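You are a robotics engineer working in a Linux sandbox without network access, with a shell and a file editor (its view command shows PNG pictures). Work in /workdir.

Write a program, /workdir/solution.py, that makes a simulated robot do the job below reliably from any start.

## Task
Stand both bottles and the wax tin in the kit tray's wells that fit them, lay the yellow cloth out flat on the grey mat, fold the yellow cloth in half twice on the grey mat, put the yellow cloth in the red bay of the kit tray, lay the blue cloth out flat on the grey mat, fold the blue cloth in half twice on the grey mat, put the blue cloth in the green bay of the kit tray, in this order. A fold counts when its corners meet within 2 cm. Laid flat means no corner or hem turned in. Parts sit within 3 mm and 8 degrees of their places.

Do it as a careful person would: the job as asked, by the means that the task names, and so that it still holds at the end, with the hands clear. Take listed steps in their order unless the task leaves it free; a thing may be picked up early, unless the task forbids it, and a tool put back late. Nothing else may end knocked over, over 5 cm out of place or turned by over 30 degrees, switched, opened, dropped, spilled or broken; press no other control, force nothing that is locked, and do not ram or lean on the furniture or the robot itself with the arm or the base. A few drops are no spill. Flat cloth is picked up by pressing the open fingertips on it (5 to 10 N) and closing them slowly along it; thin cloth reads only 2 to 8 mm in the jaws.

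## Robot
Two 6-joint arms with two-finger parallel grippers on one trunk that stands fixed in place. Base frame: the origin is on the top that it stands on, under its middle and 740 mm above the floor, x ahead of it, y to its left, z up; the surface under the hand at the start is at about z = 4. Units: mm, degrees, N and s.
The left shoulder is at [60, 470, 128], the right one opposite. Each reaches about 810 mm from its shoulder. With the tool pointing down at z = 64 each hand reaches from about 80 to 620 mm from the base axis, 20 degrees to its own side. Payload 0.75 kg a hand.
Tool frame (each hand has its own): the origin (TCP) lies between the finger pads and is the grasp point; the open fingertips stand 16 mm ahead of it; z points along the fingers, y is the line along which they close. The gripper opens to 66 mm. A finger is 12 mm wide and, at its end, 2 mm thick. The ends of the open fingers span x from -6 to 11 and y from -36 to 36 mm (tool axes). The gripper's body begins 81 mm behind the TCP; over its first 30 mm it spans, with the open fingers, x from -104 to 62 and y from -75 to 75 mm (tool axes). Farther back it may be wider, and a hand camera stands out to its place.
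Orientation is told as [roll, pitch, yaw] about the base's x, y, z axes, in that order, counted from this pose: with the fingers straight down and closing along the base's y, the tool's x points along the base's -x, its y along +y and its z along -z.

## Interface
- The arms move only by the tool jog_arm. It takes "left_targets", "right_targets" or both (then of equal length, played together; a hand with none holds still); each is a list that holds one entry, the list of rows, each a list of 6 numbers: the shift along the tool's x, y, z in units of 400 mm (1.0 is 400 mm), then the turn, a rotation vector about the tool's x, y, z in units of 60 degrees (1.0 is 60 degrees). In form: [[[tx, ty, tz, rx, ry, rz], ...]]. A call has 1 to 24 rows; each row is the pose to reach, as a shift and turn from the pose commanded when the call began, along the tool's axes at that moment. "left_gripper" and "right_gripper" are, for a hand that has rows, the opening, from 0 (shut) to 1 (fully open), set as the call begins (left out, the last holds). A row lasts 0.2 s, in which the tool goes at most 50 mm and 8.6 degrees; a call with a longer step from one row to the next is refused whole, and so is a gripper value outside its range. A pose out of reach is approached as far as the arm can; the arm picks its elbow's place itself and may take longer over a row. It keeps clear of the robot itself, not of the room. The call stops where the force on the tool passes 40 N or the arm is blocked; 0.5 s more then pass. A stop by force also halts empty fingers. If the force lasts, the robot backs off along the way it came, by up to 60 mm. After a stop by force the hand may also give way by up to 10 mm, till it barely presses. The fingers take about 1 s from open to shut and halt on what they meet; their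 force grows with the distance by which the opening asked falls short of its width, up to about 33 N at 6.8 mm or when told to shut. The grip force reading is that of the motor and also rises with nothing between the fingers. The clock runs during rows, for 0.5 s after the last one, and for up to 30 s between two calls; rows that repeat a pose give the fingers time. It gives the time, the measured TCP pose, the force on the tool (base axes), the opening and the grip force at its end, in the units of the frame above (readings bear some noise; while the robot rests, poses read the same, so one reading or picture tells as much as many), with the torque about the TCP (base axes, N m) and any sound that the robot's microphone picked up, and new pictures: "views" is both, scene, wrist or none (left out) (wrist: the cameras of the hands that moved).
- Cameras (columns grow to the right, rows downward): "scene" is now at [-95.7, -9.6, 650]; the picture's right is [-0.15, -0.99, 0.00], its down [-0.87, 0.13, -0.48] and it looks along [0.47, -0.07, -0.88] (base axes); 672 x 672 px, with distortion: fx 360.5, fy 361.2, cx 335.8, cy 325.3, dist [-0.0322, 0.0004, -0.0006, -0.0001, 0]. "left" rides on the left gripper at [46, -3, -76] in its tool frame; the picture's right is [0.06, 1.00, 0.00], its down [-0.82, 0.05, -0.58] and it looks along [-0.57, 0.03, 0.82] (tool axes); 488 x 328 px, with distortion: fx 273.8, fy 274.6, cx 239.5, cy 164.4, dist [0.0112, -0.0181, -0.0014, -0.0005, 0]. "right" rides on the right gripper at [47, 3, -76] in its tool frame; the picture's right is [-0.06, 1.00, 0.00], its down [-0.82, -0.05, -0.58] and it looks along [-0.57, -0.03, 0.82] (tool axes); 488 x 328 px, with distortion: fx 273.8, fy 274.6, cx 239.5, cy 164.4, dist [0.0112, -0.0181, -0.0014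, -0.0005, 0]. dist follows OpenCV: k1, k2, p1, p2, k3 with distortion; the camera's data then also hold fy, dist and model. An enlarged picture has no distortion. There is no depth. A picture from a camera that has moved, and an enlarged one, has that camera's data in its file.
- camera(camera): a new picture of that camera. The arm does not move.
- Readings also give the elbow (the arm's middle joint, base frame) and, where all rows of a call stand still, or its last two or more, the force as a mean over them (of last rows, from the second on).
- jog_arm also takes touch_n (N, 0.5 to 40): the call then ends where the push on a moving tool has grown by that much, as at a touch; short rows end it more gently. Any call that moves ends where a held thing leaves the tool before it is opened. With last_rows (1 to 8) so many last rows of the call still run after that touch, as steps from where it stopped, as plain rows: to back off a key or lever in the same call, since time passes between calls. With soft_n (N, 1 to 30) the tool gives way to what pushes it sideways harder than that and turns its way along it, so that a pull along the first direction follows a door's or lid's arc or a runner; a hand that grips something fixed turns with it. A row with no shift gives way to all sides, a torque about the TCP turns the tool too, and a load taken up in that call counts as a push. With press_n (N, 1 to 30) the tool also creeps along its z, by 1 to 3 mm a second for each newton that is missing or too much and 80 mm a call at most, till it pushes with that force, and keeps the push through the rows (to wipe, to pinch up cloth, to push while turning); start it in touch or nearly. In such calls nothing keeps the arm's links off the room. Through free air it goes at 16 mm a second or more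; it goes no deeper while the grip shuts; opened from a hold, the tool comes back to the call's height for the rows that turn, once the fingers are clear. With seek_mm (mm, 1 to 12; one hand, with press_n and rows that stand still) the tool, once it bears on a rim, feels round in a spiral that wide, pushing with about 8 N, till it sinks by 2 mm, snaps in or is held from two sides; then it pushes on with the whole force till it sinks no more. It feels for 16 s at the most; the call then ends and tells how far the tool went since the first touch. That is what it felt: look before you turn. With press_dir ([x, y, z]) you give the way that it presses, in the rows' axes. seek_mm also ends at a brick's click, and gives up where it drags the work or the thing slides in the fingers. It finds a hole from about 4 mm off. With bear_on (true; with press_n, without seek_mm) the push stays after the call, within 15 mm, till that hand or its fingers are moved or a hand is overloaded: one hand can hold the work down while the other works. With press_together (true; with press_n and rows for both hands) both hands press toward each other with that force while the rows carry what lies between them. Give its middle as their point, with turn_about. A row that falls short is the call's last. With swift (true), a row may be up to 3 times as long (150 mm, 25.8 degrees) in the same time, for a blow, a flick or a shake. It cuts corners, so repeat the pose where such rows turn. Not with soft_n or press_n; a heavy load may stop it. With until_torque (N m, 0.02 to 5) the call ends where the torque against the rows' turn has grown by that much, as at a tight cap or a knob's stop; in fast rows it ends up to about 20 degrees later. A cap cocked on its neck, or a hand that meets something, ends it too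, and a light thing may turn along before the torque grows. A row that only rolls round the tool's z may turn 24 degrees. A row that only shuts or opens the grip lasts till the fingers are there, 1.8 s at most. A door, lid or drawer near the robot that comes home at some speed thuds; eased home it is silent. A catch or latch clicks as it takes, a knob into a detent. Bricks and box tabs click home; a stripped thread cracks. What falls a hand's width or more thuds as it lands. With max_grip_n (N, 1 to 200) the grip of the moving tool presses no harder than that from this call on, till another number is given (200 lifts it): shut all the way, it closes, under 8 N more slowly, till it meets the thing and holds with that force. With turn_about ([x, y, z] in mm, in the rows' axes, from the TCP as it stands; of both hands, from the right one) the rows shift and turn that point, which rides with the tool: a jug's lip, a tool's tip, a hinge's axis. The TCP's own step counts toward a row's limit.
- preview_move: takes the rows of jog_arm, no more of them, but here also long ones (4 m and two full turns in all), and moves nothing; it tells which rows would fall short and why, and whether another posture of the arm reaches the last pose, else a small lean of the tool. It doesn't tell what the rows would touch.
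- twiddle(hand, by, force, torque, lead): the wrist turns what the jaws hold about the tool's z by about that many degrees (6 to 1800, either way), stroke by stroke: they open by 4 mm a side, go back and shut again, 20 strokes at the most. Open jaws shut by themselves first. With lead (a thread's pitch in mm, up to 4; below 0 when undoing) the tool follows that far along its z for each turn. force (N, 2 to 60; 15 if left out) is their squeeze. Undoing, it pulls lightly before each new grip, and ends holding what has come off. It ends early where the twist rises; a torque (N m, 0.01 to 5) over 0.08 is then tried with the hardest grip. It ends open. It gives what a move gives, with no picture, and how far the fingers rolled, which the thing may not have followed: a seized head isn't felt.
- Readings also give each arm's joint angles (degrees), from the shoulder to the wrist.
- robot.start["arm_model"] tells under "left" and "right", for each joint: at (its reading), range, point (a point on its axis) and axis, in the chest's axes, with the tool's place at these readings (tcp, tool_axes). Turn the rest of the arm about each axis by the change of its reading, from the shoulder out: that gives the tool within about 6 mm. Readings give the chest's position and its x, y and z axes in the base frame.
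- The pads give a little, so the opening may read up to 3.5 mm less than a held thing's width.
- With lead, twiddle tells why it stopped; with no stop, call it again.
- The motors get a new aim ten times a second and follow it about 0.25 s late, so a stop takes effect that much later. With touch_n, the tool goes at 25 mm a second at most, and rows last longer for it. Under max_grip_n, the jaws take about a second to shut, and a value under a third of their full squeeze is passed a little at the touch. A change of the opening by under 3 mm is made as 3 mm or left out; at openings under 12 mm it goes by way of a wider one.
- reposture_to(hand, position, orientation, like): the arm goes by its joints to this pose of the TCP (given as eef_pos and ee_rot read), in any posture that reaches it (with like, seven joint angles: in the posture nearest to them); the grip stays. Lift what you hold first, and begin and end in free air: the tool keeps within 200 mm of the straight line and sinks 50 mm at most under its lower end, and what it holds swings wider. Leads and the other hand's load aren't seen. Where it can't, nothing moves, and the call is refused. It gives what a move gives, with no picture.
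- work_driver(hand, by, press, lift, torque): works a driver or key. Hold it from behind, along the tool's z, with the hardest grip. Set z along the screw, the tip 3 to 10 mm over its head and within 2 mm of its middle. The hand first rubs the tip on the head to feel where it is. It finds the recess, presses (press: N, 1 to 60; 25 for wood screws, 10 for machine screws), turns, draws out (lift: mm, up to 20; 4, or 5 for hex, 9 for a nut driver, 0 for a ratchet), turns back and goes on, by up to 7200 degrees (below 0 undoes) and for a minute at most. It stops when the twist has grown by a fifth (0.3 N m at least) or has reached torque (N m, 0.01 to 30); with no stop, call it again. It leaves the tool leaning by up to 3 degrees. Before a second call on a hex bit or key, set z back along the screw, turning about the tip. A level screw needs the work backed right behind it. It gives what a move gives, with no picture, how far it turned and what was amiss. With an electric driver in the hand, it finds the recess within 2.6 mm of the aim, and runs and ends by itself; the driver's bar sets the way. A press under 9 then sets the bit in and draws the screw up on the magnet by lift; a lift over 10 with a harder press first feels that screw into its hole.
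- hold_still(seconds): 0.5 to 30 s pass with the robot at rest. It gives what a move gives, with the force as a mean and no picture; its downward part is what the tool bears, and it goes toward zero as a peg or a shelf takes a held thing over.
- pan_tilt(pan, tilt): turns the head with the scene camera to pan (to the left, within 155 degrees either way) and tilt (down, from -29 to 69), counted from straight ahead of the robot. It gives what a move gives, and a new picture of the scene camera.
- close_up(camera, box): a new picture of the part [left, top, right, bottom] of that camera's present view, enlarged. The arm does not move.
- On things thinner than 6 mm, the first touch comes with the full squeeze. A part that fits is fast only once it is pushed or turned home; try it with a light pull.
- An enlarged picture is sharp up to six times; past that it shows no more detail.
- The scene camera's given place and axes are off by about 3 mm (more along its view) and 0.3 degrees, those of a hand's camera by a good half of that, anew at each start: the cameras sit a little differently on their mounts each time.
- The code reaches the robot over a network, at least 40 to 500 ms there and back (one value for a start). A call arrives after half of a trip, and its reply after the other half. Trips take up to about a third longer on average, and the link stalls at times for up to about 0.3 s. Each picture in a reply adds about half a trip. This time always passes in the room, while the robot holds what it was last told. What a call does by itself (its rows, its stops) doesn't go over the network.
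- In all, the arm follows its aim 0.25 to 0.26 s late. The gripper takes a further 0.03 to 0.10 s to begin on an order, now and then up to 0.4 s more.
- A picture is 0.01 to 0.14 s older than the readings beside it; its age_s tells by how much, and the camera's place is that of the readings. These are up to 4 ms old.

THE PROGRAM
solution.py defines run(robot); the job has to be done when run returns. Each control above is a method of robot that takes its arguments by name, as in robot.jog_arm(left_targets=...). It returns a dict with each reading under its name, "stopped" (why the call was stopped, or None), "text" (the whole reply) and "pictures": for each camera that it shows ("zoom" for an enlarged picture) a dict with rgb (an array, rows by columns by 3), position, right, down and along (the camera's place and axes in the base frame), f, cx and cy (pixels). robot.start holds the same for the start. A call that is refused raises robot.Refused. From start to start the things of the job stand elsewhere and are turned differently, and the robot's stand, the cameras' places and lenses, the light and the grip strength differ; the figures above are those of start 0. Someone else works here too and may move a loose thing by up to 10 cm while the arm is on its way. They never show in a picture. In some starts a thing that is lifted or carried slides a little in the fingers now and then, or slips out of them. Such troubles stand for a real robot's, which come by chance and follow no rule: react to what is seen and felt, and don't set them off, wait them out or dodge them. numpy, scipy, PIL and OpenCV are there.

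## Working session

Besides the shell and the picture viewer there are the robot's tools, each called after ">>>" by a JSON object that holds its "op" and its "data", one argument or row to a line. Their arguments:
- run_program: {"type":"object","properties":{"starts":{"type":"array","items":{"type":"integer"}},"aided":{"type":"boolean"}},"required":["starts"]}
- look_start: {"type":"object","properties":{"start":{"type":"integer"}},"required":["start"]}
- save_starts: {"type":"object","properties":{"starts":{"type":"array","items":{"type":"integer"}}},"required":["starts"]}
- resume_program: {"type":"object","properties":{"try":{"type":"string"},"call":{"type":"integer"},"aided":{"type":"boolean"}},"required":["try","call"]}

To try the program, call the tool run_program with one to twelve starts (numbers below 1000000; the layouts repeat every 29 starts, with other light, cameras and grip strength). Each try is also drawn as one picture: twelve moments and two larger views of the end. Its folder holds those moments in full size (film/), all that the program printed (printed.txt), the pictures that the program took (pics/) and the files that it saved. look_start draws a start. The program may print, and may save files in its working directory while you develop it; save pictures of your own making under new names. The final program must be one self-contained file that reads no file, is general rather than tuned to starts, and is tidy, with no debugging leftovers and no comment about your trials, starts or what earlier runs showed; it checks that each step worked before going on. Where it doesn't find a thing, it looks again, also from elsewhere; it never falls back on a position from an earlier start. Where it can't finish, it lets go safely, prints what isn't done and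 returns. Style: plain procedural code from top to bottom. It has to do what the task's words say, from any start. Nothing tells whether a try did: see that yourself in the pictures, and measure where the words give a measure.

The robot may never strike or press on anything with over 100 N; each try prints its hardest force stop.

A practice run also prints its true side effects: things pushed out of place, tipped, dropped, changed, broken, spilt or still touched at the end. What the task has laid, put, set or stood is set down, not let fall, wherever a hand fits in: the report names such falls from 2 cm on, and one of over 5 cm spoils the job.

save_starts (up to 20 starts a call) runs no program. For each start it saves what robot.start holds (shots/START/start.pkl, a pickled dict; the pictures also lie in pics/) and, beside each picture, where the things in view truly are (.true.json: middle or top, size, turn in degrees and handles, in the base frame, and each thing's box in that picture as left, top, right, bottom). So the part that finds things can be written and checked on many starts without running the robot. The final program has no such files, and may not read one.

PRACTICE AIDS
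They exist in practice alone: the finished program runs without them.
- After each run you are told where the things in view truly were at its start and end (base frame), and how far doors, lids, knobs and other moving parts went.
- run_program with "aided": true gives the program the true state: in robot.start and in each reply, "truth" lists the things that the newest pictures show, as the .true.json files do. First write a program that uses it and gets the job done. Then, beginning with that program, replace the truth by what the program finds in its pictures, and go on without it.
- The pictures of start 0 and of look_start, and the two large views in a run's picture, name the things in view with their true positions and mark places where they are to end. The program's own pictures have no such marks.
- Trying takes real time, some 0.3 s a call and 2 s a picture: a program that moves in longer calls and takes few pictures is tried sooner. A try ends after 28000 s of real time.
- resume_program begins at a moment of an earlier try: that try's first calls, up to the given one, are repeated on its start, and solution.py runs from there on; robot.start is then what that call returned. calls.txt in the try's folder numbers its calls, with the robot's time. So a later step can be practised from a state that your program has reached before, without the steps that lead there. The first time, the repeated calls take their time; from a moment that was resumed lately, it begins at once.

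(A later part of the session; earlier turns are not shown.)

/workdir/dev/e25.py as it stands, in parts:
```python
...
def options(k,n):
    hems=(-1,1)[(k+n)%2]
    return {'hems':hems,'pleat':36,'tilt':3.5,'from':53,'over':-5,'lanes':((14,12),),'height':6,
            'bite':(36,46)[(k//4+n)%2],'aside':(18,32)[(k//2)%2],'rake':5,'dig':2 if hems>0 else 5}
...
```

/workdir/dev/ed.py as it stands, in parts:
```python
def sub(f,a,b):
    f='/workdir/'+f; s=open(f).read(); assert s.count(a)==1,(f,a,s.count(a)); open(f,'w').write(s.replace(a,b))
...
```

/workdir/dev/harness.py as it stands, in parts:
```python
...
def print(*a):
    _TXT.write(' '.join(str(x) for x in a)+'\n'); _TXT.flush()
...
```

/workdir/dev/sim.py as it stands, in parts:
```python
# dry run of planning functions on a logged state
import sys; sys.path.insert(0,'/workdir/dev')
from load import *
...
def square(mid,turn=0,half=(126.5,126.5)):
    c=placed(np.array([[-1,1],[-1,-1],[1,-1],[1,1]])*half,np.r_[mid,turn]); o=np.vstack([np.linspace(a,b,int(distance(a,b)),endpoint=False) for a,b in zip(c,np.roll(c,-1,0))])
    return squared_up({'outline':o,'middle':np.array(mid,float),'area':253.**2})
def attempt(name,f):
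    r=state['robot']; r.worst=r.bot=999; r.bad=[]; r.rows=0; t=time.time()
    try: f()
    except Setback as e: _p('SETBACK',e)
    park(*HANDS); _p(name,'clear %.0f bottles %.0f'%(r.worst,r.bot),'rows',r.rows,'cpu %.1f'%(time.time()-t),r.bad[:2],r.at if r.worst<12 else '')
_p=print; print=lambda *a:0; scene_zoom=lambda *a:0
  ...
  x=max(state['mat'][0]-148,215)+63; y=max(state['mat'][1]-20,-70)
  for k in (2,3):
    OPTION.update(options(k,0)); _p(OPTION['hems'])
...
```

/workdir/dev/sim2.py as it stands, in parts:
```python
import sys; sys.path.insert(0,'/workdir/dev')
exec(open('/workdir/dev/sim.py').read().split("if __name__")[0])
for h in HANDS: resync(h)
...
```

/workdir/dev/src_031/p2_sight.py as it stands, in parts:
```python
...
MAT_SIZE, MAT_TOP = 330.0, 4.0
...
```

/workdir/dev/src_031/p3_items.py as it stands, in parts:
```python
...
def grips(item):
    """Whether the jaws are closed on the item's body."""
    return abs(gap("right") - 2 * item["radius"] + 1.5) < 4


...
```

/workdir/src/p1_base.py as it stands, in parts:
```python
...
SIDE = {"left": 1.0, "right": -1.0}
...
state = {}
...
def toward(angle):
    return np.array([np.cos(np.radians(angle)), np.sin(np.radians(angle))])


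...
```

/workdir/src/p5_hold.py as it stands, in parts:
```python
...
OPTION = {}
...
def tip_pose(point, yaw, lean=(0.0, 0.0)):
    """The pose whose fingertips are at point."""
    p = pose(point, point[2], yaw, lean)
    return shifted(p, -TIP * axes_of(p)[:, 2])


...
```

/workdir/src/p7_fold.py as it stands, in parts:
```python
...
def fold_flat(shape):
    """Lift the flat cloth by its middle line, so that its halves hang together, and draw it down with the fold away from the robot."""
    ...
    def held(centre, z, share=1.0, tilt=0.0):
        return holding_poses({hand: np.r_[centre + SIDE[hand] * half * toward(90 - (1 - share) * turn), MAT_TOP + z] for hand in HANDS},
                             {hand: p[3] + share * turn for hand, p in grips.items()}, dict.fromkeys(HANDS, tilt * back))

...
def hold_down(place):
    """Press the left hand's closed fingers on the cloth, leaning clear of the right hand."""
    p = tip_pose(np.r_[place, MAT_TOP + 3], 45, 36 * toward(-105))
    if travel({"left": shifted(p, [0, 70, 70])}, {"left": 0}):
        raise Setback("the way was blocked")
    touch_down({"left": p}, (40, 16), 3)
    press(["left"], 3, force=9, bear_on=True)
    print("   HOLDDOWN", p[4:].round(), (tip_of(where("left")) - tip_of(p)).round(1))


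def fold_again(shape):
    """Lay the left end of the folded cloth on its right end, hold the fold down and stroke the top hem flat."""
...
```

```bash
cd /workdir; python3 - <<'E'
import sys; sys.path.insert(0,'/workdir/dev')
from ed import sub
sub('src/p7_fold.py','{hand: p[3] + share * turn for hand, p in grips.items()}','{hand: p[3] + share * turn - SIDE[hand] * max(back[0], 0) * tilt / 2 for hand, p in grips.items()}')
sub('src/p7_fold.py','p = tip_pose(np.r_[place, MAT_TOP + 3], 45, 36 * toward(-105))','p = tip_pose(np.r_[place, MAT_TOP + 3], *OPTION.get("hold", (45, 36 * toward(-105))))')
s=open('dev/sim.py').read(); s=s[:s.index('  for k in (2,3)')]+'''  OPTION.update(options(3,0)); _p(state['arm']['left']['range'][5]); attempt('fold1',lambda:fold_flat(square(m,5)))
  for yaw in (45,15,-15,-200):
    for d in (-105,-85,-65):
      OPTION['hold']=(yaw,36*toward(d)); attempt(f'fold2 {yaw} {d}',lambda:fold_again(square([x,y],2,(63,126))))
'''
open('dev/sim3.py','w').write(s)
E
dev/build.sh dev/keys.py dev/resume.py dev/common.py dev/log1.py dev/e25.py; for k in 0 7; do python3 dev/sim3.py $k 2>&1 | cut -c1-130; done
```

```text
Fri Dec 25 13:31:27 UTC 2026
undefined: set()
[392.11 -10.87  -0.19]
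[-175.  175.]
fold1 clear 60 bottles 148 rows 104 cpu 0.7 [('left', array([232.,  86.,  30.,  77.,  21.,   0.]), array([-28.,  50., 172.]), 199)
fold2 45 -105 clear 7 bottles 116 rows 138 cpu 0.6 [] ['fold_again', 'descend', 'move', 'follow']
fold2 45 -85 clear 17 bottles 116 rows 139 cpu 0.6 [] 
fold2 45 -65 clear 15 bottles 116 rows 141 cpu 0.6 [('left', array([269., -44.,  14.,  45.,  15., -33.]), array([-10.,  15., 123.]
fold2 15 -105 clear 9 bottles 116 rows 136 cpu 0.4 [] ['touch_down', 'descend', 'move', 'follow']
fold2 15 -85 clear 14 bottles 116 rows 137 cpu 0.4 [] 
fold2 15 -65 clear 15 bottles 116 rows 140 cpu 0.4 [('left', array([269., -44.,  14.,  15.,  15., -33.]), array([-10.,  15.,  93.]
fold2 -15 -105 clear 18 bottles 116 rows 136 cpu 0.4 [] 
fold2 -15 -85 clear 22 bottles 116 rows 137 cpu 0.4 [] 
fold2 -15 -65 clear 22 bottles 116 rows 141 cpu 0.4 [('left', array([269., -44.,  14., -15.,  15., -33.]), array([-10.,  15.,  63.
fold2 -200 -105 clear 5 bottles 116 rows 188 cpu 0.6 [] ['<lambda>', 'fold_again', 'move', 'follow']
fold2 -200 -85 clear 16 bottles 116 rows 188 cpu 0.6 [] 
fold2 -200 -65 clear 15 bottles 116 rows 172 cpu 0.6 [('left', array([ 269.,  -44.,   14., -200.,   15.,  -33.]), array([ -10.,   
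[399.41 -13.84   0.06]
[-175.  175.]
fold1 clear 60 bottles 148 rows 104 cpu 0.4 [('left', array([248.,  81.,  32.,  77.,  25.,  -0.]), array([-33.,  50., 171.]), 200)
fold2 45 -105 clear 7 bottles 116 rows 137 cpu 0.4 [] ['fold_again', 'descend', 'move', 'follow']
fold2 45 -85 clear 17 bottles 116 rows 138 cpu 0.4 [] 
fold2 45 -65 clear 15 bottles 116 rows 140 cpu 0.4 [('left', array([276., -47.,  36.,  45.,  15., -33.]), array([ -8.,  18., 118.]
fold2 15 -105 clear 9 bottles 116 rows 135 cpu 0.4 [] ['touch_down', 'descend', 'move', 'follow']
fold2 15 -85 clear 14 bottles 116 rows 136 cpu 0.4 [] 
fold2 15 -65 clear 15 bottles 116 rows 140 cpu 0.4 [('left', array([276., -47.,  36.,  15.,  15., -33.]), array([-8., 18., 88.]), 
fold2 -15 -105 clear 18 bottles 116 rows 135 cpu 0.4 [] 
fold2 -15 -85 clear 22 bottles 116 rows 135 cpu 0.4 [] 
fold2 -15 -65 clear 22 bottles 116 rows 140 cpu 0.4 [('left', array([276., -47.,  36., -15.,  15., -33.]), array([-8., 18., 58.]),
fold2 -200 -105 clear 5 bottles 116 rows 188 cpu 0.6 [('left', array([ 283.,   24.,   90., -200.,   -9.,  -35.]), array([  40.,   
fold2 -200 -85 clear 16 bottles 116 rows 187 cpu 0.6 [] 
fold2 -200 -65 clear 15 bottles 116 rows 171 cpu 0.6 [('left', array([ 276.,  -47.,   36., -200.,   15.,  -33.]), array([  -8.,   
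```

```bash
cd /workdir; python3 - <<'E'
import sys; sys.path.insert(0,'/workdir/dev')
from ed import sub
sub('src/p7_fold.py','*OPTION.get("hold", (45, 36 * toward(-105))))','*((45, 36 * toward(-105)) if OPTION["hems"] < 0 else (-15, 36 * toward(-88))))')
E
dev/build.sh dev/keys.py dev/resume.py dev/common.py dev/log1.py dev/e25.py; python3 dev/sim.py 9 | cut -c1-100; cp -r src dev/src_032
```

```text
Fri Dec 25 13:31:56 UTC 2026
undefined: set()
[396.52 -14.04   0.22]
-1
fold1 clear 60 bottles 140 rows 113 cpu 0.4 [] 
fold2 clear 29 bottles 117 rows 136 cpu 0.4 [] 
stow clear 368 bottles 48 rows 115 cpu 0.2 [] 
stow clear 368 bottles 14 rows 122 cpu 0.3 [] 
1
fold1 clear 61 bottles 149 rows 104 cpu 0.5 [('right', array([ 236., -151.,   29.,  -77.,   25.,   -
fold2 clear 21 bottles 117 rows 137 cpu 0.4 [] 
stow clear 421 bottles 83 rows 135 cpu 0.3 [] 
stow clear 421 bottles 71 rows 136 cpu 0.2 [] 
```

>>> {"op": "run_program", "data": {
  "starts": [12,13,14,15,16,17,18,19,20,21,22,23],
  "aided": true
}}

```text
start 12: the program ran to its end; ended at 966 s after 561 calls; force stops 0; side effects: none; picture: runs/032_start12/film.png
truly, at the start (base frame, mm): white polish bottle middle [405.0, -539.0, 55.0], turned -21.0 degrees; lemon oil bottle middle [279.0, -538.0, 43.0], turned 147.0 degrees; wax tin middle [188.0, -621.0, 17.0], turned 179.0 degrees; yellow cloth middle [280.0, 316.0, 14.0], its own corners [[263.0, 318.0, 1.0], [214.0, 227.0, 1.0], [335.0, 208.0, 1.0], [362.0, 419.0, 6.0]], 42% lying open; grey mat top [395.0, -10.0, 4.0], turned -90.0 degrees; red bay of the kit tray top [316.0, -297.0, 5.0], turned -90.0 degrees; blue cloth middle [510.0, 235.0, 15.0], its own corners [[419.0, 253.0, 1.0], [499.0, 224.0, 1.0],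 [618.0, 220.0, 1.0], [534.0, 346.0, 1.0]], 33% lying open; green bay of the kit tray top [493.0, -297.0, 5.0], turned -90.0 degrees; kit tray middle [405.0, -330.0, 12.0], turned -90.0 degrees
truly, at the end (base frame, mm): white polish bottle middle [405.0, -539.0, 55.0], turned -21.0 degrees; lemon oil bottle middle [279.0, -538.0, 43.0], turned 147.0 degrees; wax tin middle [188.0, -621.0, 17.0], turned 179.0 degrees; yellow cloth middle [328.0, -308.0, 10.0], its own corners [[264.0, -358.0, 6.0], [276.0, -347.0, 7.0], [274.0, -357.0, 11.0], [261.0, -353.0, 17.0]], 25% lying open; grey mat top [395.0, -10.0, 4.0], turned -90.0 degrees; red bay of the kit tray top [315.0, -297.0, 5.0], turned -90.0 degrees; blue cloth middle [385.0, -21.0, 5.0], its own corners [[262.0, -149.0, 5.0], [507.0, -139.0, 5.0], [508.0, 99.0, 20.0], [268.0, 94.0, 5.0]], 98% lying open; green bay of the kit tray top [492.0, -296.0, 5.0], turned -90.0 degrees; kit tray middle [403.0, -330.0, 12.0], turned -90.0 degrees

start 13: the program ran to its end; ended at 825 s after 521 calls; force stops 1, the hardest at 44 N; side effects: none; picture: runs/032_start13/film.png
truly, at the start (base frame, mm): white polish bottle middle [220.0, -589.0, 55.0], turned -39.0 degrees; lemon oil bottle middle [290.0, -532.0, 43.0], turned -8.0 degrees; wax tin middle [329.0, -600.0, 17.0], turned 152.0 degrees; yellow cloth middle [273.0, 299.0, 15.0], its own corners [[258.0, 315.0, 1.0], [217.0, 215.0, 1.0], [292.0, 184.0, 11.0], [368.0, 399.0, 5.0]], 44% lying open; grey mat top [395.0, -10.0, 4.0], turned -90.0 degrees; red bay of the kit tray top [316.0, -297.0, 5.0], turned -90.0 degrees; blue cloth middle [520.0, 306.0, 16.0], its own corners [[442.0, 343.0, 2.0], [501.0, 289.0, 1.0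], [606.0, 250.0, 1.0], [504.0, 292.0, 40.0]], 23% lying open; green bay of the kit tray top [493.0, -297.0, 5.0], turned -90.0 degrees; kit tray middle [405.0, -330.0, 12.0], turned -90.0 degrees
truly, at the end (base frame, mm): white polish bottle middle [220.0, -589.0, 55.0], turned -39.0 degrees; lemon oil bottle middle [290.0, -532.0, 43.0], turned -8.0 degrees; wax tin middle [329.0, -600.0, 17.0], turned 152.0 degrees; yellow cloth middle [332.0, -289.0, 13.0], its own corners [[284.0, -216.0, 12.0], [253.0, -266.0, 15.0], [310.0, -210.0, 6.0], [274.0, -265.0, 10.0]], 26% lying open; grey mat top [395.0, -10.0, 4.0], turned -90.0 degrees; red bay of the kit tray top [310.0, -297.0, 5.0], turned -89.0 degrees; blue cloth middle [502.0, -295.0, 15.0], its own corners [[446.0, -351.0, 6.0], [407.0, -334.0, 13.0], [414.0, -343.0, 15.0], [489.0, -267.0, 6.0]], 25% lying open; green bay of the kit tray top [487.0, -295.0, 5.0], turned -89.0 degrees; kit tray middle [399.0, -330.0, 12.0], turned -89.0 degrees

start 14: the program ran to its end; ended at 937 s after 494 calls; force stops 1, the hardest at 41 N; side effects: none; picture: runs/032_start14/film.png
truly, at the start (base frame, mm): white polish bottle middle [304.0, -510.0, 55.0], turned -163.0 degrees; lemon oil bottle middle [645.0, -479.0, 43.0], turned -46.0 degrees; wax tin middle [391.0, -517.0, 17.0], turned 105.0 degrees; yellow cloth middle [293.0, 279.0, 17.0], its own corners [[267.0, 314.0, 3.0], [214.0, 245.0, 11.0], [300.0, 170.0, 29.0], [387.0, 344.0, 6.0]], 34% lying open; grey mat top [395.0, -10.0, 4.0], turned -90.0 degrees; red bay of the kit tray top [316.0, -297.0, 5.0], turned -90.0 degrees; blue cloth middle [546.0, 258.0, 14.0], its own corners [[462.0, 303.0, 1.0], [519.0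, 263.0, 1.0], [629.0, 185.0, 2.0], [550.0, 251.0, 18.0]], 30% lying open; green bay of the kit tray top [493.0, -297.0, 5.0], turned -90.0 degrees
truly, at the end (base frame, mm): white polish bottle middle [304.0, -510.0, 55.0], turned -163.0 degrees; lemon oil bottle middle [645.0, -479.0, 43.0], turned -46.0 degrees; wax tin middle [391.0, -517.0, 17.0], turned 105.0 degrees; yellow cloth middle [328.0, -301.0, 12.0], its own corners [[259.0, -333.0, 16.0], [257.0, -308.0, 16.0], [283.0, -371.0, 15.0], [277.0, -354.0, 6.0]], 29% lying open; grey mat top [395.0, -10.0, 4.0], turned -90.0 degrees; red bay of the kit tray top [314.0, -297.0, 5.0], turned -90.0 degrees; blue cloth middle [377.0, 5.0, 6.0], its own corners [[482.0, -121.0, 21.0], [250.0, -108.0, 5.0], [261.0, 141.0, 5.0], [483.0, 108.0, 24.0]], 95% lying open; green bay of the kit tray top [491.0, -296.0, 5.0], turned -90.0 degrees; kit tray middle [403.0, -330.0, 12.0], turned -90.0 degrees

start 15: the program ran to its end; ended at 974 s after 607 calls; force stops 3, the hardest at 42 N; side effects: none; picture: runs/032_start15/film.png
truly, at the start (base frame, mm): white polish bottle middle [236.0, -507.0, 55.0], turned -173.0 degrees; lemon oil bottle middle [401.0, -556.0, 43.0], turned -155.0 degrees; wax tin middle [533.0, -612.0, 17.0], turned 37.0 degrees; yellow cloth middle [288.0, 262.0, 16.0], its own corners [[279.0, 277.0, 1.0], [233.0, 183.0, 2.0], [297.0, 148.0, 6.0], [399.0, 329.0, 6.0]], 38% lying open; grey mat top [395.0, -10.0, 4.0], turned -90.0 degrees; red bay of the kit tray top [316.0, -297.0, 5.0], turned -90.0 degrees; blue cloth middle [534.0, 257.0, 16.0], its own corners [[443.0, 283.0, 9.0], [519.0, 241.0, 1.0], [612.0, 205.0, 1.0], [583.0, 367.0, 1.0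]], 32% lying open; green bay of the kit tray top [493.0, -297.0, 5.0], turned -90.0 degrees; kit tray middle [405.0, -330.0, 12.0], turned -90.0 degrees
truly, at the end (base frame, mm): white polish bottle middle [236.0, -507.0, 55.0], turned -173.0 degrees; lemon oil bottle middle [401.0, -556.0, 43.0], turned -155.0 degrees; wax tin middle [533.0, -612.0, 17.0], turned 37.0 degrees; yellow cloth middle [318.0, -291.0, 9.0], its own corners [[263.0, -227.0, 19.0], [255.0, -250.0, 12.0], [259.0, -247.0, 6.0], [264.0, -233.0, 20.0]], 27% lying open; grey mat top [395.0, -10.0, 4.0], turned -90.0 degrees; red bay of the kit tray top [306.0, -297.0, 5.0], turned -89.0 degrees; blue cloth middle [486.0, -293.0, 10.0], its own corners [[428.0, -240.0, 6.0], [432.0, -248.0, 8.0], [435.0, -227.0, 20.0], [437.0, -242.0, 12.0]], 25% lying open; green bay of the kit tray top [483.0, -295.0, 5.0], turned -89.0 degrees; kit tray middle [395.0, -330.0, 12.0], turned -89.0 degrees

start 16: the program ran to its end; ended at 940 s after 561 calls; force stops 3, the hardest at 43 N; side effects: none; picture: runs/032_start16/film.png
truly, at the start (base frame, mm): white polish bottle middle [330.0, -574.0, 55.0], turned -25.0 degrees; lemon oil bottle middle [612.0, -540.0, 43.0], turned 111.0 degrees; wax tin middle [439.0, -522.0, 17.0], turned 77.0 degrees; yellow cloth middle [260.0, 235.0, 15.0], its own corners [[265.0, 234.0, 1.0], [210.0, 145.0, 19.0], [293.0, 134.0, 5.0], [335.0, 342.0, 4.0]], 41% lying open; grey mat top [395.0, -10.0, 4.0], turned -90.0 degrees; red bay of the kit tray top [316.0, -297.0, 5.0], turned -90.0 degrees; blue cloth middle [528.0, 283.0, 15.0], its own corners [[436.0, 294.0, 1.0], [515.0, 271.0, 1.0], [635.0, 257.0, 2.0], [547.0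, 393.0, 1.0]], 33% lying open; green bay of the kit tray top [493.0, -297.0, 5.0], turned -90.0 degrees
truly, at the end (base frame, mm): white polish bottle middle [330.0, -574.0, 55.0], turned -25.0 degrees; lemon oil bottle middle [612.0, -540.0, 43.0], turned 111.0 degrees; wax tin middle [439.0, -522.0, 17.0], turned 77.0 degrees; yellow cloth middle [320.0, -293.0, 19.0], its own corners [[226.0, -355.0, 6.0], [363.0, -243.0, 6.0], [395.0, -261.0, 18.0], [291.0, -346.0, 6.0]], 28% lying open; grey mat top [395.0, -10.0, 4.0], turned -90.0 degrees; red bay of the kit tray top [310.0, -298.0, 5.0], turned -90.0 degrees; blue cloth middle [404.0, -11.0, 14.0], its own corners [[484.0, -151.0, 14.0], [366.0, 12.0, 5.0], [450.0, 121.0, 15.0], [289.0, -24.0, 11.0]], 42% lying open; green bay of the kit tray top [487.0, -297.0, 5.0], turned -90.0 degrees; kit tray middle [399.0, -331.0, 12.0], turned -90.0 degrees

start 17: the program ran to its end; ended at 961 s after 524 calls; force stops 1, the hardest at 40 N; side effects: none; picture: runs/032_start17/film.png
truly, at the start (base frame, mm): white polish bottle middle [212.0, -498.0, 55.0], turned 177.0 degrees; lemon oil bottle middle [401.0, -567.0, 43.0], turned 147.0 degrees; wax tin middle [512.0, -588.0, 17.0], turned -54.0 degrees; yellow cloth middle [265.0, 265.0, 17.0], its own corners [[260.0, 268.0, 6.0], [202.0, 200.0, 8.0], [380.0, 186.0, 1.0], [310.0, 384.0, 3.0]], 44% lying open; grey mat top [395.0, -10.0, 4.0], turned -90.0 degrees; red bay of the kit tray top [317.0, -297.0, 5.0], turned -90.0 degrees; blue cloth middle [559.0, 259.0, 14.0], its own corners [[470.0, 262.0, 1.0], [539.0, 251.0, 1.0], [660.0, 229.0, 1.0], [599.0, 368.0, 1.0]], 31% lying open; green bay of the kit tray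 top [494.0, -297.0, 5.0], turned -90.0 degrees; kit tray middle [405.0, -330.0, 12.0], turned -90.0 degrees
truly, at the end (base frame, mm): white polish bottle middle [212.0, -498.0, 55.0], turned 177.0 degrees; lemon oil bottle middle [401.0, -567.0, 43.0], turned 147.0 degrees; wax tin middle [512.0, -588.0, 17.0], turned -54.0 degrees; yellow cloth middle [319.0, -287.0, 10.0], its own corners [[258.0, -242.0, 20.0], [270.0, -221.0, 19.0], [285.0, -225.0, 20.0], [252.0, -248.0, 6.0]], 25% lying open; grey mat top [395.0, -10.0, 4.0], turned -90.0 degrees; red bay of the kit tray top [313.0, -297.0, 5.0], turned -90.0 degrees; blue cloth middle [514.0, -297.0, 18.0], its own corners [[457.0, -343.0, 9.0], [536.0, -329.0, 6.0], [438.0, -350.0, 19.0], [462.0, -355.0, 13.0]], 24% lying open; green bay of the kit tray top [490.0, -296.0, 5.0], turned -90.0 degrees; kit tray middle [402.0, -330.0, 12.0], turned -90.0 degrees

start 18: the program ran to its end; ended at 547 s after 283 calls; force stops 0; side effects: none; picture: runs/032_start18/film.png
truly, at the start (base frame, mm): white polish bottle middle [183.0, -629.0, 55.0], turned -166.0 degrees; lemon oil bottle middle [346.0, -612.0, 43.0], turned -6.0 degrees; wax tin middle [273.0, -608.0, 17.0], turned -137.0 degrees; yellow cloth middle [240.0, 190.0, 17.0], its own corners [[232.0, 207.0, 1.0], [185.0, 121.0, 1.0], [230.0, 79.0, 5.0], [340.0, 218.0, 2.0]], 37% lying open; grey mat top [345.0, -60.0, 4.0], turned -90.0 degrees; red bay of the kit tray top [266.0, -347.0, 5.0], turned -90.0 degrees; blue cloth middle [519.0, 258.0, 16.0], its own corners [[426.0, 276.0, 1.0], [498.0, 256.0, 1.0], [610.0, 209.0, 1.0], [585.0, 344.0, 1.0]], 28% lying open; green bay of the kit tray top [443.0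, -347.0, 5.0], turned -90.0 degrees; kit tray middle [355.0, -380.0, 12.0], turned -90.0 degrees
truly, at the end (base frame, mm): white polish bottle middle [183.0, -629.0, 55.0], turned -166.0 degrees; lemon oil bottle middle [346.0, -612.0, 43.0], turned -6.0 degrees; wax tin middle [273.0, -608.0, 17.0], turned -137.0 degrees; yellow cloth middle [294.0, -359.0, 13.0], its own corners [[223.0, -364.0, 11.0], [228.0, -374.0, 6.0], [209.0, -392.0, 7.0], [220.0, -383.0, 24.0]], 26% lying open; grey mat top [345.0, -60.0, 4.0], turned -90.0 degrees; red bay of the kit tray top [266.0, -347.0, 5.0], turned -90.0 degrees; blue cloth middle [519.0, 258.0, 16.0], its own corners [[426.0, 276.0, 1.0], [498.0, 256.0, 1.0], [610.0, 209.0, 1.0], [585.0, 344.0, 1.0]], 28% lying open; green bay of the kit tray top [443.0, -347.0, 5.0], turned -90.0 degrees; kit tray middle [355.0, -380.0, 12.0], turned -90.0 degrees

start 19: the program ran to its end; ended at 959 s after 494 calls; force stops 0; side effects: none; picture: runs/032_start19/film.png
truly, at the start (base frame, mm): white polish bottle middle [460.0, -548.0, 55.0], turned -28.0 degrees; lemon oil bottle middle [241.0, -519.0, 43.0], turned 64.0 degrees; wax tin middle [304.0, -610.0, 17.0], turned 73.0 degrees; yellow cloth middle [264.0, 232.0, 16.0], its own corners [[250.0, 256.0, 1.0], [188.0, 167.0, 1.0], [256.0, 114.0, 5.0], [360.0, 283.0, 1.0]], 42% lying open; grey mat top [395.0, -10.0, 4.0], turned -90.0 degrees; red bay of the kit tray top [316.0, -297.0, 5.0], turned -90.0 degrees; blue cloth middle [533.0, 283.0, 15.0], its own corners [[443.0, 285.0, 2.0], [517.0, 274.0, 1.0], [645.0, 262.0, 1.0], [550.0, 276.0, 40.0]], 26% lying open; green bay of the kit tray top [493.0, -297.0, 5.0], turned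 -90.0 degrees; kit tray middle [405.0, -330.0, 12.0], turned -90.0 degrees
truly, at the end (base frame, mm): white polish bottle middle [460.0, -548.0, 55.0], turned -28.0 degrees; lemon oil bottle middle [241.0, -519.0, 43.0], turned 64.0 degrees; wax tin middle [304.0, -610.0, 17.0], turned 73.0 degrees; yellow cloth middle [315.0, -285.0, 9.0], its own corners [[256.0, -237.0, 7.0], [257.0, -224.0, 11.0], [260.0, -229.0, 23.0], [262.0, -245.0, 28.0]], 24% lying open; grey mat top [395.0, -10.0, 4.0], turned -90.0 degrees; red bay of the kit tray top [313.0, -297.0, 5.0], turned -90.0 degrees; blue cloth middle [389.0, -17.0, 6.0], its own corners [[515.0, 104.0, 11.0], [512.0, -133.0, 6.0], [264.0, -145.0, 5.0], [269.0, 100.0, 13.0]], 98% lying open; green bay of the kit tray top [490.0, -296.0, 5.0], turned -90.0 degrees; kit tray middle [402.0, -330.0, 12.0], turned -90.0 degrees

start 20: the program ran to its end; ended at 816 s after 408 calls; force stops 2, the hardest at 46 N; side effects: none; picture: runs/032_start20/film.png
truly, at the start (base frame, mm): white polish bottle middle [473.0, -546.0, 55.0], turned 60.0 degrees; lemon oil bottle middle [273.0, -523.0, 43.0], turned 104.0 degrees; wax tin middle [291.0, -631.0, 17.0], turned 109.0 degrees; yellow cloth middle [295.0, 266.0, 13.0], its own corners [[274.0, 288.0, 1.0], [206.0, 199.0, 2.0], [308.0, 142.0, 8.0], [383.0, 300.0, 1.0]], 46% lying open; grey mat top [395.0, -10.0, 4.0], turned -90.0 degrees; red bay of the kit tray top [316.0, -297.0, 5.0], turned -90.0 degrees; blue cloth middle [549.0, 322.0, 14.0], its own corners [[464.0, 313.0, 1.0], [540.0, 304.0, 1.0], [669.0, 346.0, 2.0], [570.0, 426.0, 2.0]], 30% lying open; green bay of the kit tray top [493.0, -297.0, 5.0], turned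 -90.0 degrees; kit tray middle [405.0, -330.0, 12.0], turned -90.0 degrees
truly, at the end (base frame, mm): white polish bottle middle [473.0, -546.0, 55.0], turned 60.0 degrees; lemon oil bottle middle [273.0, -523.0, 43.0], turned 104.0 degrees; wax tin middle [291.0, -631.0, 17.0], turned 109.0 degrees; yellow cloth middle [330.0, -301.0, 19.0], its own corners [[246.0, -338.0, 18.0], [306.0, -262.0, 6.0], [262.0, -346.0, 6.0], [248.0, -358.0, 6.0]], 27% lying open; grey mat top [395.0, -10.0, 4.0], turned -90.0 degrees; red bay of the kit tray top [312.0, -300.0, 5.0], turned -90.0 degrees; blue cloth middle [494.0, -289.0, 9.0], its own corners [[434.0, -233.0, 13.0], [428.0, -234.0, 15.0], [425.0, -250.0, 11.0], [441.0, -234.0, 23.0]], 26% lying open; green bay of the kit tray top [489.0, -301.0, 5.0], turned -90.0 degrees; kit tray middle [401.0, -334.0, 12.0], turned -90.0 degrees

start 21: the program ran to its end; ended at 828 s after 542 calls; force stops 0; side effects: none; picture: runs/032_start21/film.png
truly, at the start (base frame, mm): white polish bottle middle [574.0, -512.0, 55.0], turned -140.0 degrees; lemon oil bottle middle [305.0, -588.0, 43.0], turned -49.0 degrees; wax tin middle [431.0, -608.0, 17.0], turned 58.0 degrees; yellow cloth middle [257.0, 263.0, 15.0], its own corners [[253.0, 271.0, 1.0], [189.0, 185.0, 1.0], [251.0, 157.0, 1.0], [359.0, 331.0, 7.0]], 40% lying open; grey mat top [395.0, -10.0, 4.0], turned -90.0 degrees; red bay of the kit tray top [316.0, -297.0, 5.0], turned -90.0 degrees; blue cloth middle [517.0, 254.0, 15.0], its own corners [[429.0, 282.0, 2.0], [498.0, 243.0, 1.0], [598.0, 210.0, 1.0], [573.0, 358.0, 1.0]], 30% lying open; green bay of the kit tray top [493.0, -297.0, 5.0], turned -90.0 degrees
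truly, at the end (base frame, mm): white polish bottle middle [574.0, -512.0, 55.0], turned -140.0 degrees; lemon oil bottle middle [305.0, -588.0, 43.0], turned -49.0 degrees; wax tin middle [431.0, -608.0, 17.0], turned 58.0 degrees; yellow cloth middle [323.0, -292.0, 10.0], its own corners [[274.0, -229.0, 26.0], [262.0, -242.0, 6.0], [262.0, -243.0, 10.0], [269.0, -227.0, 15.0]], 25% lying open; grey mat top [395.0, -10.0, 4.0], turned -90.0 degrees; red bay of the kit tray top [314.0, -297.0, 5.0], turned -90.0 degrees; blue cloth middle [303.0, -101.0, 9.0], its own corners [[365.0, -156.0, 10.0], [363.0, -141.0, 14.0], [332.0, -190.0, 11.0], [323.0, -92.0, 22.0]], 27% lying open; green bay of the kit tray top [491.0, -296.0, 5.0], turned -90.0 degrees; kit tray middle [403.0, -330.0, 12.0], turned -90.0 degrees

start 22: the program ran to its end; ended at 812 s after 487 calls; force stops 2, the hardest at 40 N; side effects: none; picture: runs/032_start22/film.png
truly, at the start (base frame, mm): white polish bottle middle [226.0, -611.0, 55.0], turned 67.0 degrees; lemon oil bottle middle [460.0, -612.0, 43.0], turned 111.0 degrees; wax tin middle [330.0, -631.0, 17.0], turned 150.0 degrees; yellow cloth middle [206.0, 195.0, 17.0], its own corners [[212.0, 196.0, 1.0], [148.0, 108.0, 1.0], [247.0, 93.0, 8.0], [287.0, 298.0, 5.0]], 38% lying open; grey mat top [345.0, -60.0, 4.0], turned -90.0 degrees; red bay of the kit tray top [266.0, -347.0, 5.0], turned -90.0 degrees; blue cloth middle [495.0, 240.0, 15.0], its own corners [[413.0, 293.0, 1.0], [477.0, 244.0, 1.0], [605.0, 187.0, 1.0], [565.0, 323.0, 1.0]], 32% lying open; green bay of the kit tray top [443.0, -347.0, 5.0], turned -90.0 degrees; kit tray middle [355.0, -380.0, 12.0], turned -90.0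 degrees
truly, at the end (base frame, mm): white polish bottle middle [226.0, -611.0, 55.0], turned 67.0 degrees; lemon oil bottle middle [460.0, -612.0, 43.0], turned 111.0 degrees; wax tin middle [330.0, -631.0, 17.0], turned 150.0 degrees; yellow cloth middle [287.0, -343.0, 13.0], its own corners [[228.0, -375.0, 6.0], [232.0, -398.0, 16.0], [228.0, -399.0, 6.0], [219.0, -365.0, 23.0]], 25% lying open; grey mat top [345.0, -60.0, 4.0], turned -90.0 degrees; red bay of the kit tray top [266.0, -347.0, 5.0], turned -90.0 degrees; blue cloth middle [495.0, 240.0, 15.0], its own corners [[413.0, 293.0, 1.0], [477.0, 244.0, 1.0], [605.0, 187.0, 1.0], [565.0, 323.0, 1.0]], 32% lying open; green bay of the kit tray top [443.0, -347.0, 5.0], turned -90.0 degrees; kit tray middle [355.0, -380.0, 12.0], turned -90.0 degrees

start 23: the program ran to its end; ended at 734 s after 453 calls; force stops 1, the hardest at 42 N; side effects: none; picture: runs/032_start23/film.png
truly, at the start (base frame, mm): white polish bottle middle [337.0, -605.0, 55.0], turned 33.0 degrees; lemon oil bottle middle [207.0, -578.0, 43.0], turned 178.0 degrees; wax tin middle [423.0, -527.0, 17.0], turned 137.0 degrees; yellow cloth middle [249.0, 249.0, 15.0], its own corners [[236.0, 269.0, 1.0], [178.0, 184.0, 1.0], [225.0, 163.0, 27.0], [367.0, 307.0, 6.0]], 39% lying open; grey mat top [395.0, -10.0, 4.0], turned -90.0 degrees; red bay of the kit tray top [316.0, -297.0, 5.0], turned -90.0 degrees; blue cloth middle [580.0, 253.0, 16.0], its own corners [[500.0, 300.0, 1.0], [561.0, 261.0, 1.0], [674.0, 196.0, 1.0], [575.0, 258.0, 45.0]], 24% lying open; green bay of the kit tray top [493.0, -297.0, 5.0], turned -90.0 degrees; kit tray middle [405.0, -330.0, 12.0], turned -90.0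 degrees
truly, at the end (base frame, mm): white polish bottle middle [337.0, -605.0, 55.0], turned 33.0 degrees; lemon oil bottle middle [207.0, -578.0, 43.0], turned 178.0 degrees; wax tin middle [423.0, -527.0, 17.0], turned 137.0 degrees; yellow cloth middle [319.0, -292.0, 9.0], its own corners [[267.0, -243.0, 28.0], [254.0, -255.0, 9.0], [253.0, -242.0, 16.0], [257.0, -232.0, 14.0]], 26% lying open; grey mat top [395.0, -10.0, 4.0], turned -90.0 degrees; red bay of the kit tray top [310.0, -297.0, 5.0], turned -90.0 degrees; blue cloth middle [500.0, -298.0, 18.0], its own corners [[442.0, -336.0, 6.0], [428.0, -361.0, 17.0], [423.0, -355.0, 17.0], [489.0, -309.0, 10.0]], 24% lying open; green bay of the kit tray top [487.0, -296.0, 5.0], turned -90.0 degrees; kit tray middle [399.0, -330.0, 12.0], turned -90.0 degrees
```

```bash
cd /workdir; cat > dev/s3.py <<'E'
import re,sys,glob,numpy as np
run=sys.argv[1]; keys=sys.argv[2].split(','); rows=[]
for d in sorted(glob.glob(f'runs/{run}_start*'),key=lambda s:int(s.split('start')[1])):
    ph=''
    for l in open(d+'/log.txt'):
        l=l.strip()
        if l.startswith('CASE'):
            o=dict(x.split('=') for x in l.split()[3:]); rows.append([' '.join(k[:2]+o[k] for k in keys),l.split()[1]+l.split()[2][0]]); ph=''
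        elif l in('FOLD1','FOLD2','STOW'): ph=l
        elif l.startswith(('OWN','WATCH')):
            t=l.split()[1]; c=np.array(eval(re.search(r'\[\[.*\]\]',l).group(0)))[:,:2]; far=round(np.linalg.norm(c[:,None]-c,axis=2).max())
            if t=='flat': rows[-1].append(re.search(r't=\d+',l).group(0))
            elif t=='one': rows[-1].append('one%d,%d'%(np.linalg.norm(c[0]-c[3]),np.linalg.norm(c[1]-c[2])))
            else: rows[-1].append(f'{t}{far}')
        elif l.startswith('PINCH') and ph in('FOLD2','STOW'): rows[-1].append('g'+re.search(r"'r', ([\d.]+)",l).group(1))
        elif l.startswith(('SETBACK','GIVEUP')) and (ph or 'GIVEUP' in l): rows[-1].append(l[:32])
        elif 'STOP' in l and ph: rows[-1].append('STOP')
for r in sorted(rows): print(' '.join(r))
E
python3 dev/s3.py 032 hems,aside,bite
```

```text
he-1 as18 bi36 13b t=692 one15,7 g2.1 two11 STOP g7.0 hang103 in93 bay107
he-1 as18 bi36 16b GIVEUP time
he-1 as18 bi36 16y t=186 one7,4 g2.5 two24 STOP g7.8 g2.8 hang123 in163 bay198
he-1 as18 bi36 21b t=639 STOP SETBACK stopped in row 5 (right 
he-1 as18 bi46 12y t=529 one5,4 g2.0 two9 g2.8 hang98 in13 bay16
he-1 as18 bi46 17b t=808 one9,1 g2.1 two8 STOP g2.3 hang62 in82 bay100
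he-1 as18 bi46 20y t=243 one4,4 g2.1 two29 STOP g4.2 hang124 in103 bay112
he-1 as32 bi36 15b t=492 one18,6 g2.2 two14 STOP g8.1 STOP g2.9 hang93 in130 bay137
he-1 as32 bi36 18y t=401 one12,9 g2.4 two28 g2.7 hang111 SETBACK out of reach
he-1 as32 bi36 23b t=602 one5,4 g2.7 two21 STOP g2.7 hang56 in64 bay80
he-1 as32 bi46 14y t=353 one19,16 g8.7 g2.0 two38 STOP g4.9 hang104 in63 bay68
he-1 as32 bi46 19b GIVEUP time
he-1 as32 bi46 22y t=662 one3,8 g9.0 g1.8 g2.2 two31 STOP g2.5 hang40 SETBACK out of reach
he1 as18 bi36 12b GIVEUP time
he1 as18 bi36 17y t=453 one2,6 g2.1 two27 g2.7 hang45 in46 bay40
he1 as18 bi36 20b t=650 one12,6 g3.1 two25 g2.8 hang28 in28 bay23
he1 as18 bi46 13y t=386 one8,13 g2.0 two49 g2.9 hang105 in68 bay81
he1 as18 bi46 16b t=523 one5,9 g2.5 two21 g2.8 hang26 in26 bay30
he1 as18 bi46 21b t=743 one2,9 g2.3 two98 SETBACK bad fold
he1 as18 bi46 21y t=284 one5,2 g1.7 g3.4 two16 g4.4 hang34 in30 bay18
he1 as32 bi36 14b GIVEUP time
he1 as32 bi36 19y t=304 one3,17 g6.8 two14 g2.9 hang22 in22 bay22
he1 as32 bi46 15b t=844 one19,7 g2.0 two18 g3.8 hang22 in22 bay21
he1 as32 bi46 15y t=159 one4,5 g2.4 two25 g3.8 hang25 in25 bay26
he1 as32 bi46 18y GIVEUP the yellow cloth was not 
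he1 as32 bi46 23y t=278 one5,5 g2.4 two29 g3.2 hang27 in26 bay22
```

```bash
cd /workdir; cat > dev/s4.py <<'E'
import re,sys,glob,numpy as np
run=sys.argv[1]; rows=[]; want=sys.argv[2] if len(sys.argv)>2 else 'hems'
for d in sorted(glob.glob(f'runs/{run}_start*'),key=lambda s:int(s.split('start')[1])):
    for l in open(d+'/log.txt'):
        l=l.strip()
        if l.startswith('CASE'):
            o=dict(x.split('=') for x in l.split()[3:]); head=' '.join(k[:2]+o[k] for k in want.split(','))+' '+l.split()[1]+l.split()[2][0]; Z=o.get('hems','1')=='1'
        elif l.startswith('OWN'):
            t=l.split()[1]; c=np.array(eval(re.search(r'\[\[.*\]\]',l).group(0)))
            order=[1,2,3,0] if Z else [2,1,0,3]   # bottom to top
            f=lambda c:' '.join('%3d,%3d,%2d'%tuple(p) for p in c)
            if t=='flat': z=c[order,2]
            if t=='one': ref=c[order[0]]*[1,1,0]; e=c-ref; e[[0,3],1]-=253; rows.append([head,'z'+','.join(map(str,z)),f(e[order])])
            if t=='two': rows[-1].append(f((c-ref)[order]))
            if t=='bay' and Z: rows[-1].append(f(((c-c[order[0]]*[1,1,0])*[-1,-1,1])[order][1:]))
for r in sorted(rows): print(' |'.join(r))
E
python3 dev/s4.py 032 | grep -v '^he-1'; echo; python3 dev/s4.py 032 | grep '^he-1'; grep -h -B12 'GIVEUP the' runs/032_start18/log.txt | cut -c1-170
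```

```text
he1 13y |z9,17,5,5 |  0,  0, 5  -5, 12,20  -4,  7,15  -8, -1,14 |  1,  4, 5  -3, 21,20 -31,-19, 9 -30, 17,14 | 58, 57,15  27,  6,12  37, 55,10
he1 15b |z7,5,13,7 |  0,  0, 9   1, -7,15   0,-19,17   1,  0, 9 |  1, -1, 5   1, -6,10 -11,  8, 8 -11, -7,15 |  4, -8, 6  -5, -6,12  -3,-21,20
he1 15y |z17,5,5,5 |  0,  0, 5  -1,  5, 7   3,  5, 8   2,  1, 8 |  0,  0, 5   0,  5, 6 -19,-12,18 -24, -1,16 |  5,  4,12  -4,-20,19  -4,-14,20
he1 16b |z10,15,16,5 |  0,  0, 5  -6,  7,18 -10, -1,17  -5, -1, 7 |  0,  1, 5  -3,  8,15 -19, -5,10 -18,  1,14 |  2,  9,20 -18,-13, 6 -21, -8,14
he1 17y |z9,17,5,5 |  0,  0, 7   0,  6,22   3,  0,11   2,  2,11 |  2,  6, 5   1, 11,18 -16, -9,18 -22, -4,22 | -6, -7,20 -18,-28,19 -33,-23,20
he1 19y |z16,28,5,12 |  0,  0, 5 -16,  7,33  -1, -3,12  -1,  0, 5 |  0, -2, 5  -3, -7,11 -14, -3,21 -10,  2,26 | -1,-13,11  -4, -8,23  -6,  8,28
he1 20b |z5,16,7,13 |  0,  0, 5  -5, -4,16  -4,-10, 9  -5,  2, 5 |  1,  3, 6  -7, -4,17 -22, -3, 8 -24, -2,19 | -3,-16,15  -9,-17,13 -16,-16,23
he1 21b |z5,12,14,5 |  0,  0,12  -4,  9,11  -2, -4,21  -1, -6,18 |  0,  2,10  -2, 17,14 -33,-32,11 -42, 66,22
he1 21y |z15,5,9,17 |  0,  0, 5   1,  2, 6  -1, -3,12   4, -1, 5 | -3,  2, 5  -3,  4, 6 -16, -6,13 -18,  0,24 |  0,  1,10  -7,-15,15 -12,-13,26
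he1 23y |z15,13,13,14 |  0,  0, 5  -1,  5,18  -2, -1,15   1,  3, 5 |  1,  5, 5  -5, -1, 9 -17,-11, 6 -28,  6,26 |  0,-13,16  -4,-22,14 -14,-12,28

he-1 12y |z5,5,12,15 |  0,  0, 8  -1,  4, 8  -1, -4,18  -2,  1, 5 |  1,  1, 5   1,  0, 6  -3, -4, 8   4,  2,24
he-1 13b |z5,11,17,6 |  0,  0, 5  -1, -7,11  -7,-14,18   1, -1,13 |  1,  0, 5  -1, -7, 7 -10, -3, 7   0, -8, 7
he-1 14y |z5,5,5,8 |  0,  0,14  12, 11, 6  -1,  0, 5  11,-15,10 |  0, -1,12  14,  7, 6  -8, 21,12  -4, 37, 8
he-1 15b |z16,5,5,28 |  0,  0,11  -6,  2,11   2, -7, 8   5,-25, 5 | -3, -2, 7  -7,  4, 6  -7, -2,17 -12,  9,22
he-1 16y |z5,5,9,5 |  0,  0, 5  -2, -4, 6  -2, -5,10  -1,  2, 8 |  0,  3, 5  -4,  1, 5   0,-21,11  -3,-17, 9
he-1 17b |z5,16,5,9 |  0,  0, 6   1, -1,18   3, -6, 5   4,  3, 5 |  0,  0, 6  -2, -5,11   5, -5,17   6, -5,21
he-1 18y |z9,10,14,5 |  0,  0,14   2,  9,23  -1, -4,30  11, -7,20 |  4, -4, 9   3,  4, 6  14,-22, 9  27, -4,22
he-1 20y |z5,5,17,5 |  0,  0, 5  -3, -3, 5   1, -3,20   0,  1,10 |  0,  3, 5  -3, -1, 5  12,-23, 5  -1,-15, 9
he-1 22y |z5,14,17,12 |  0,  0, 5  -4,  8,14  -6, -2,26  -3, -2, 5 |  0,  0, 5  -3,  6,14 -12, 21, 5  -8, 30,19
he-1 23b |z16,6,11,5 |  0,  0, 5  -1,  4, 8   1,  5,14   1,  0,11 | -1,  1, 5  -3,  7, 6  -3,-14, 8  -9, -2,12
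   OWN hang [[379, -408, 153], [386, -386, 139], [276, -374, 11], [383, -397, 150]] t=529 [111, 179]
#274 attempt>stow>carry>move  t=534.0 w=32 |r n18 [ 242.1 -376.7   49.5   89.7   26.1    0.5] F[5.9, 3.8, -0.9] g2.7/23.7
   SETBACK out of reach
#275 let_go>stay  t=535.9 w=6 |l n3 [243.6 440.1 265.4  -9.7  -0.4   0.5] F[1.7, -0.5, -0.8] g29.6/0.0 |r n3 [ 242.4 -378.2   49.6   89.7   26.2    0.2] F[5.2, 1.6, -1.6]
#276 let_go>move  t=537.8 w=4 |l n4 [243.6 440.1 265.5  -9.8  -0.4   0.5] F[0.4, 0.6, -0.1] g29.6/0.2 |r n4 [ 241.2 -380.   135.2   90.1   25.9   -0.1] F[1.5, 2.1, -6.2] 
   CASE 18 yellow hems=1 pleat=36 tilt=3.5 from=53 over=-5 lanes=((14,12),) height=6 bite=46 aside=32 rake=5 dig=2
#277 locate_tray>scene_zoom close_up t=None w=1 zoom:16
   TRAY [ 0. -0.  0.] 224
#278 spread>see_cloth>park>travel  t=542.6 w=3 |r n16 [ 238.7 -442.5  267.2    9.8   -0.2   -0.2] F[-4.6, -0.8, -6.5] g43.9/0.0
#279 attempt>spread>see_cloth>scene_picture camera t=None w=2 scene:13
#280 attempt>spread>see_cloth>scene_picture camera t=None w=2 scene:14
#281 attempt>spread>see_cloth>scene_picture camera t=None w=2 scene:15
   GIVEUP the yellow cloth was not found
```

```bash
cd /workdir; python3 dev/v2.py 032 one,two,bay 6 240 17:0 20:1 13:0 16:1 21:0 19:0 15:2 15:0 23:0 2>&1 | tail -3
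```

```text
(no output)
```

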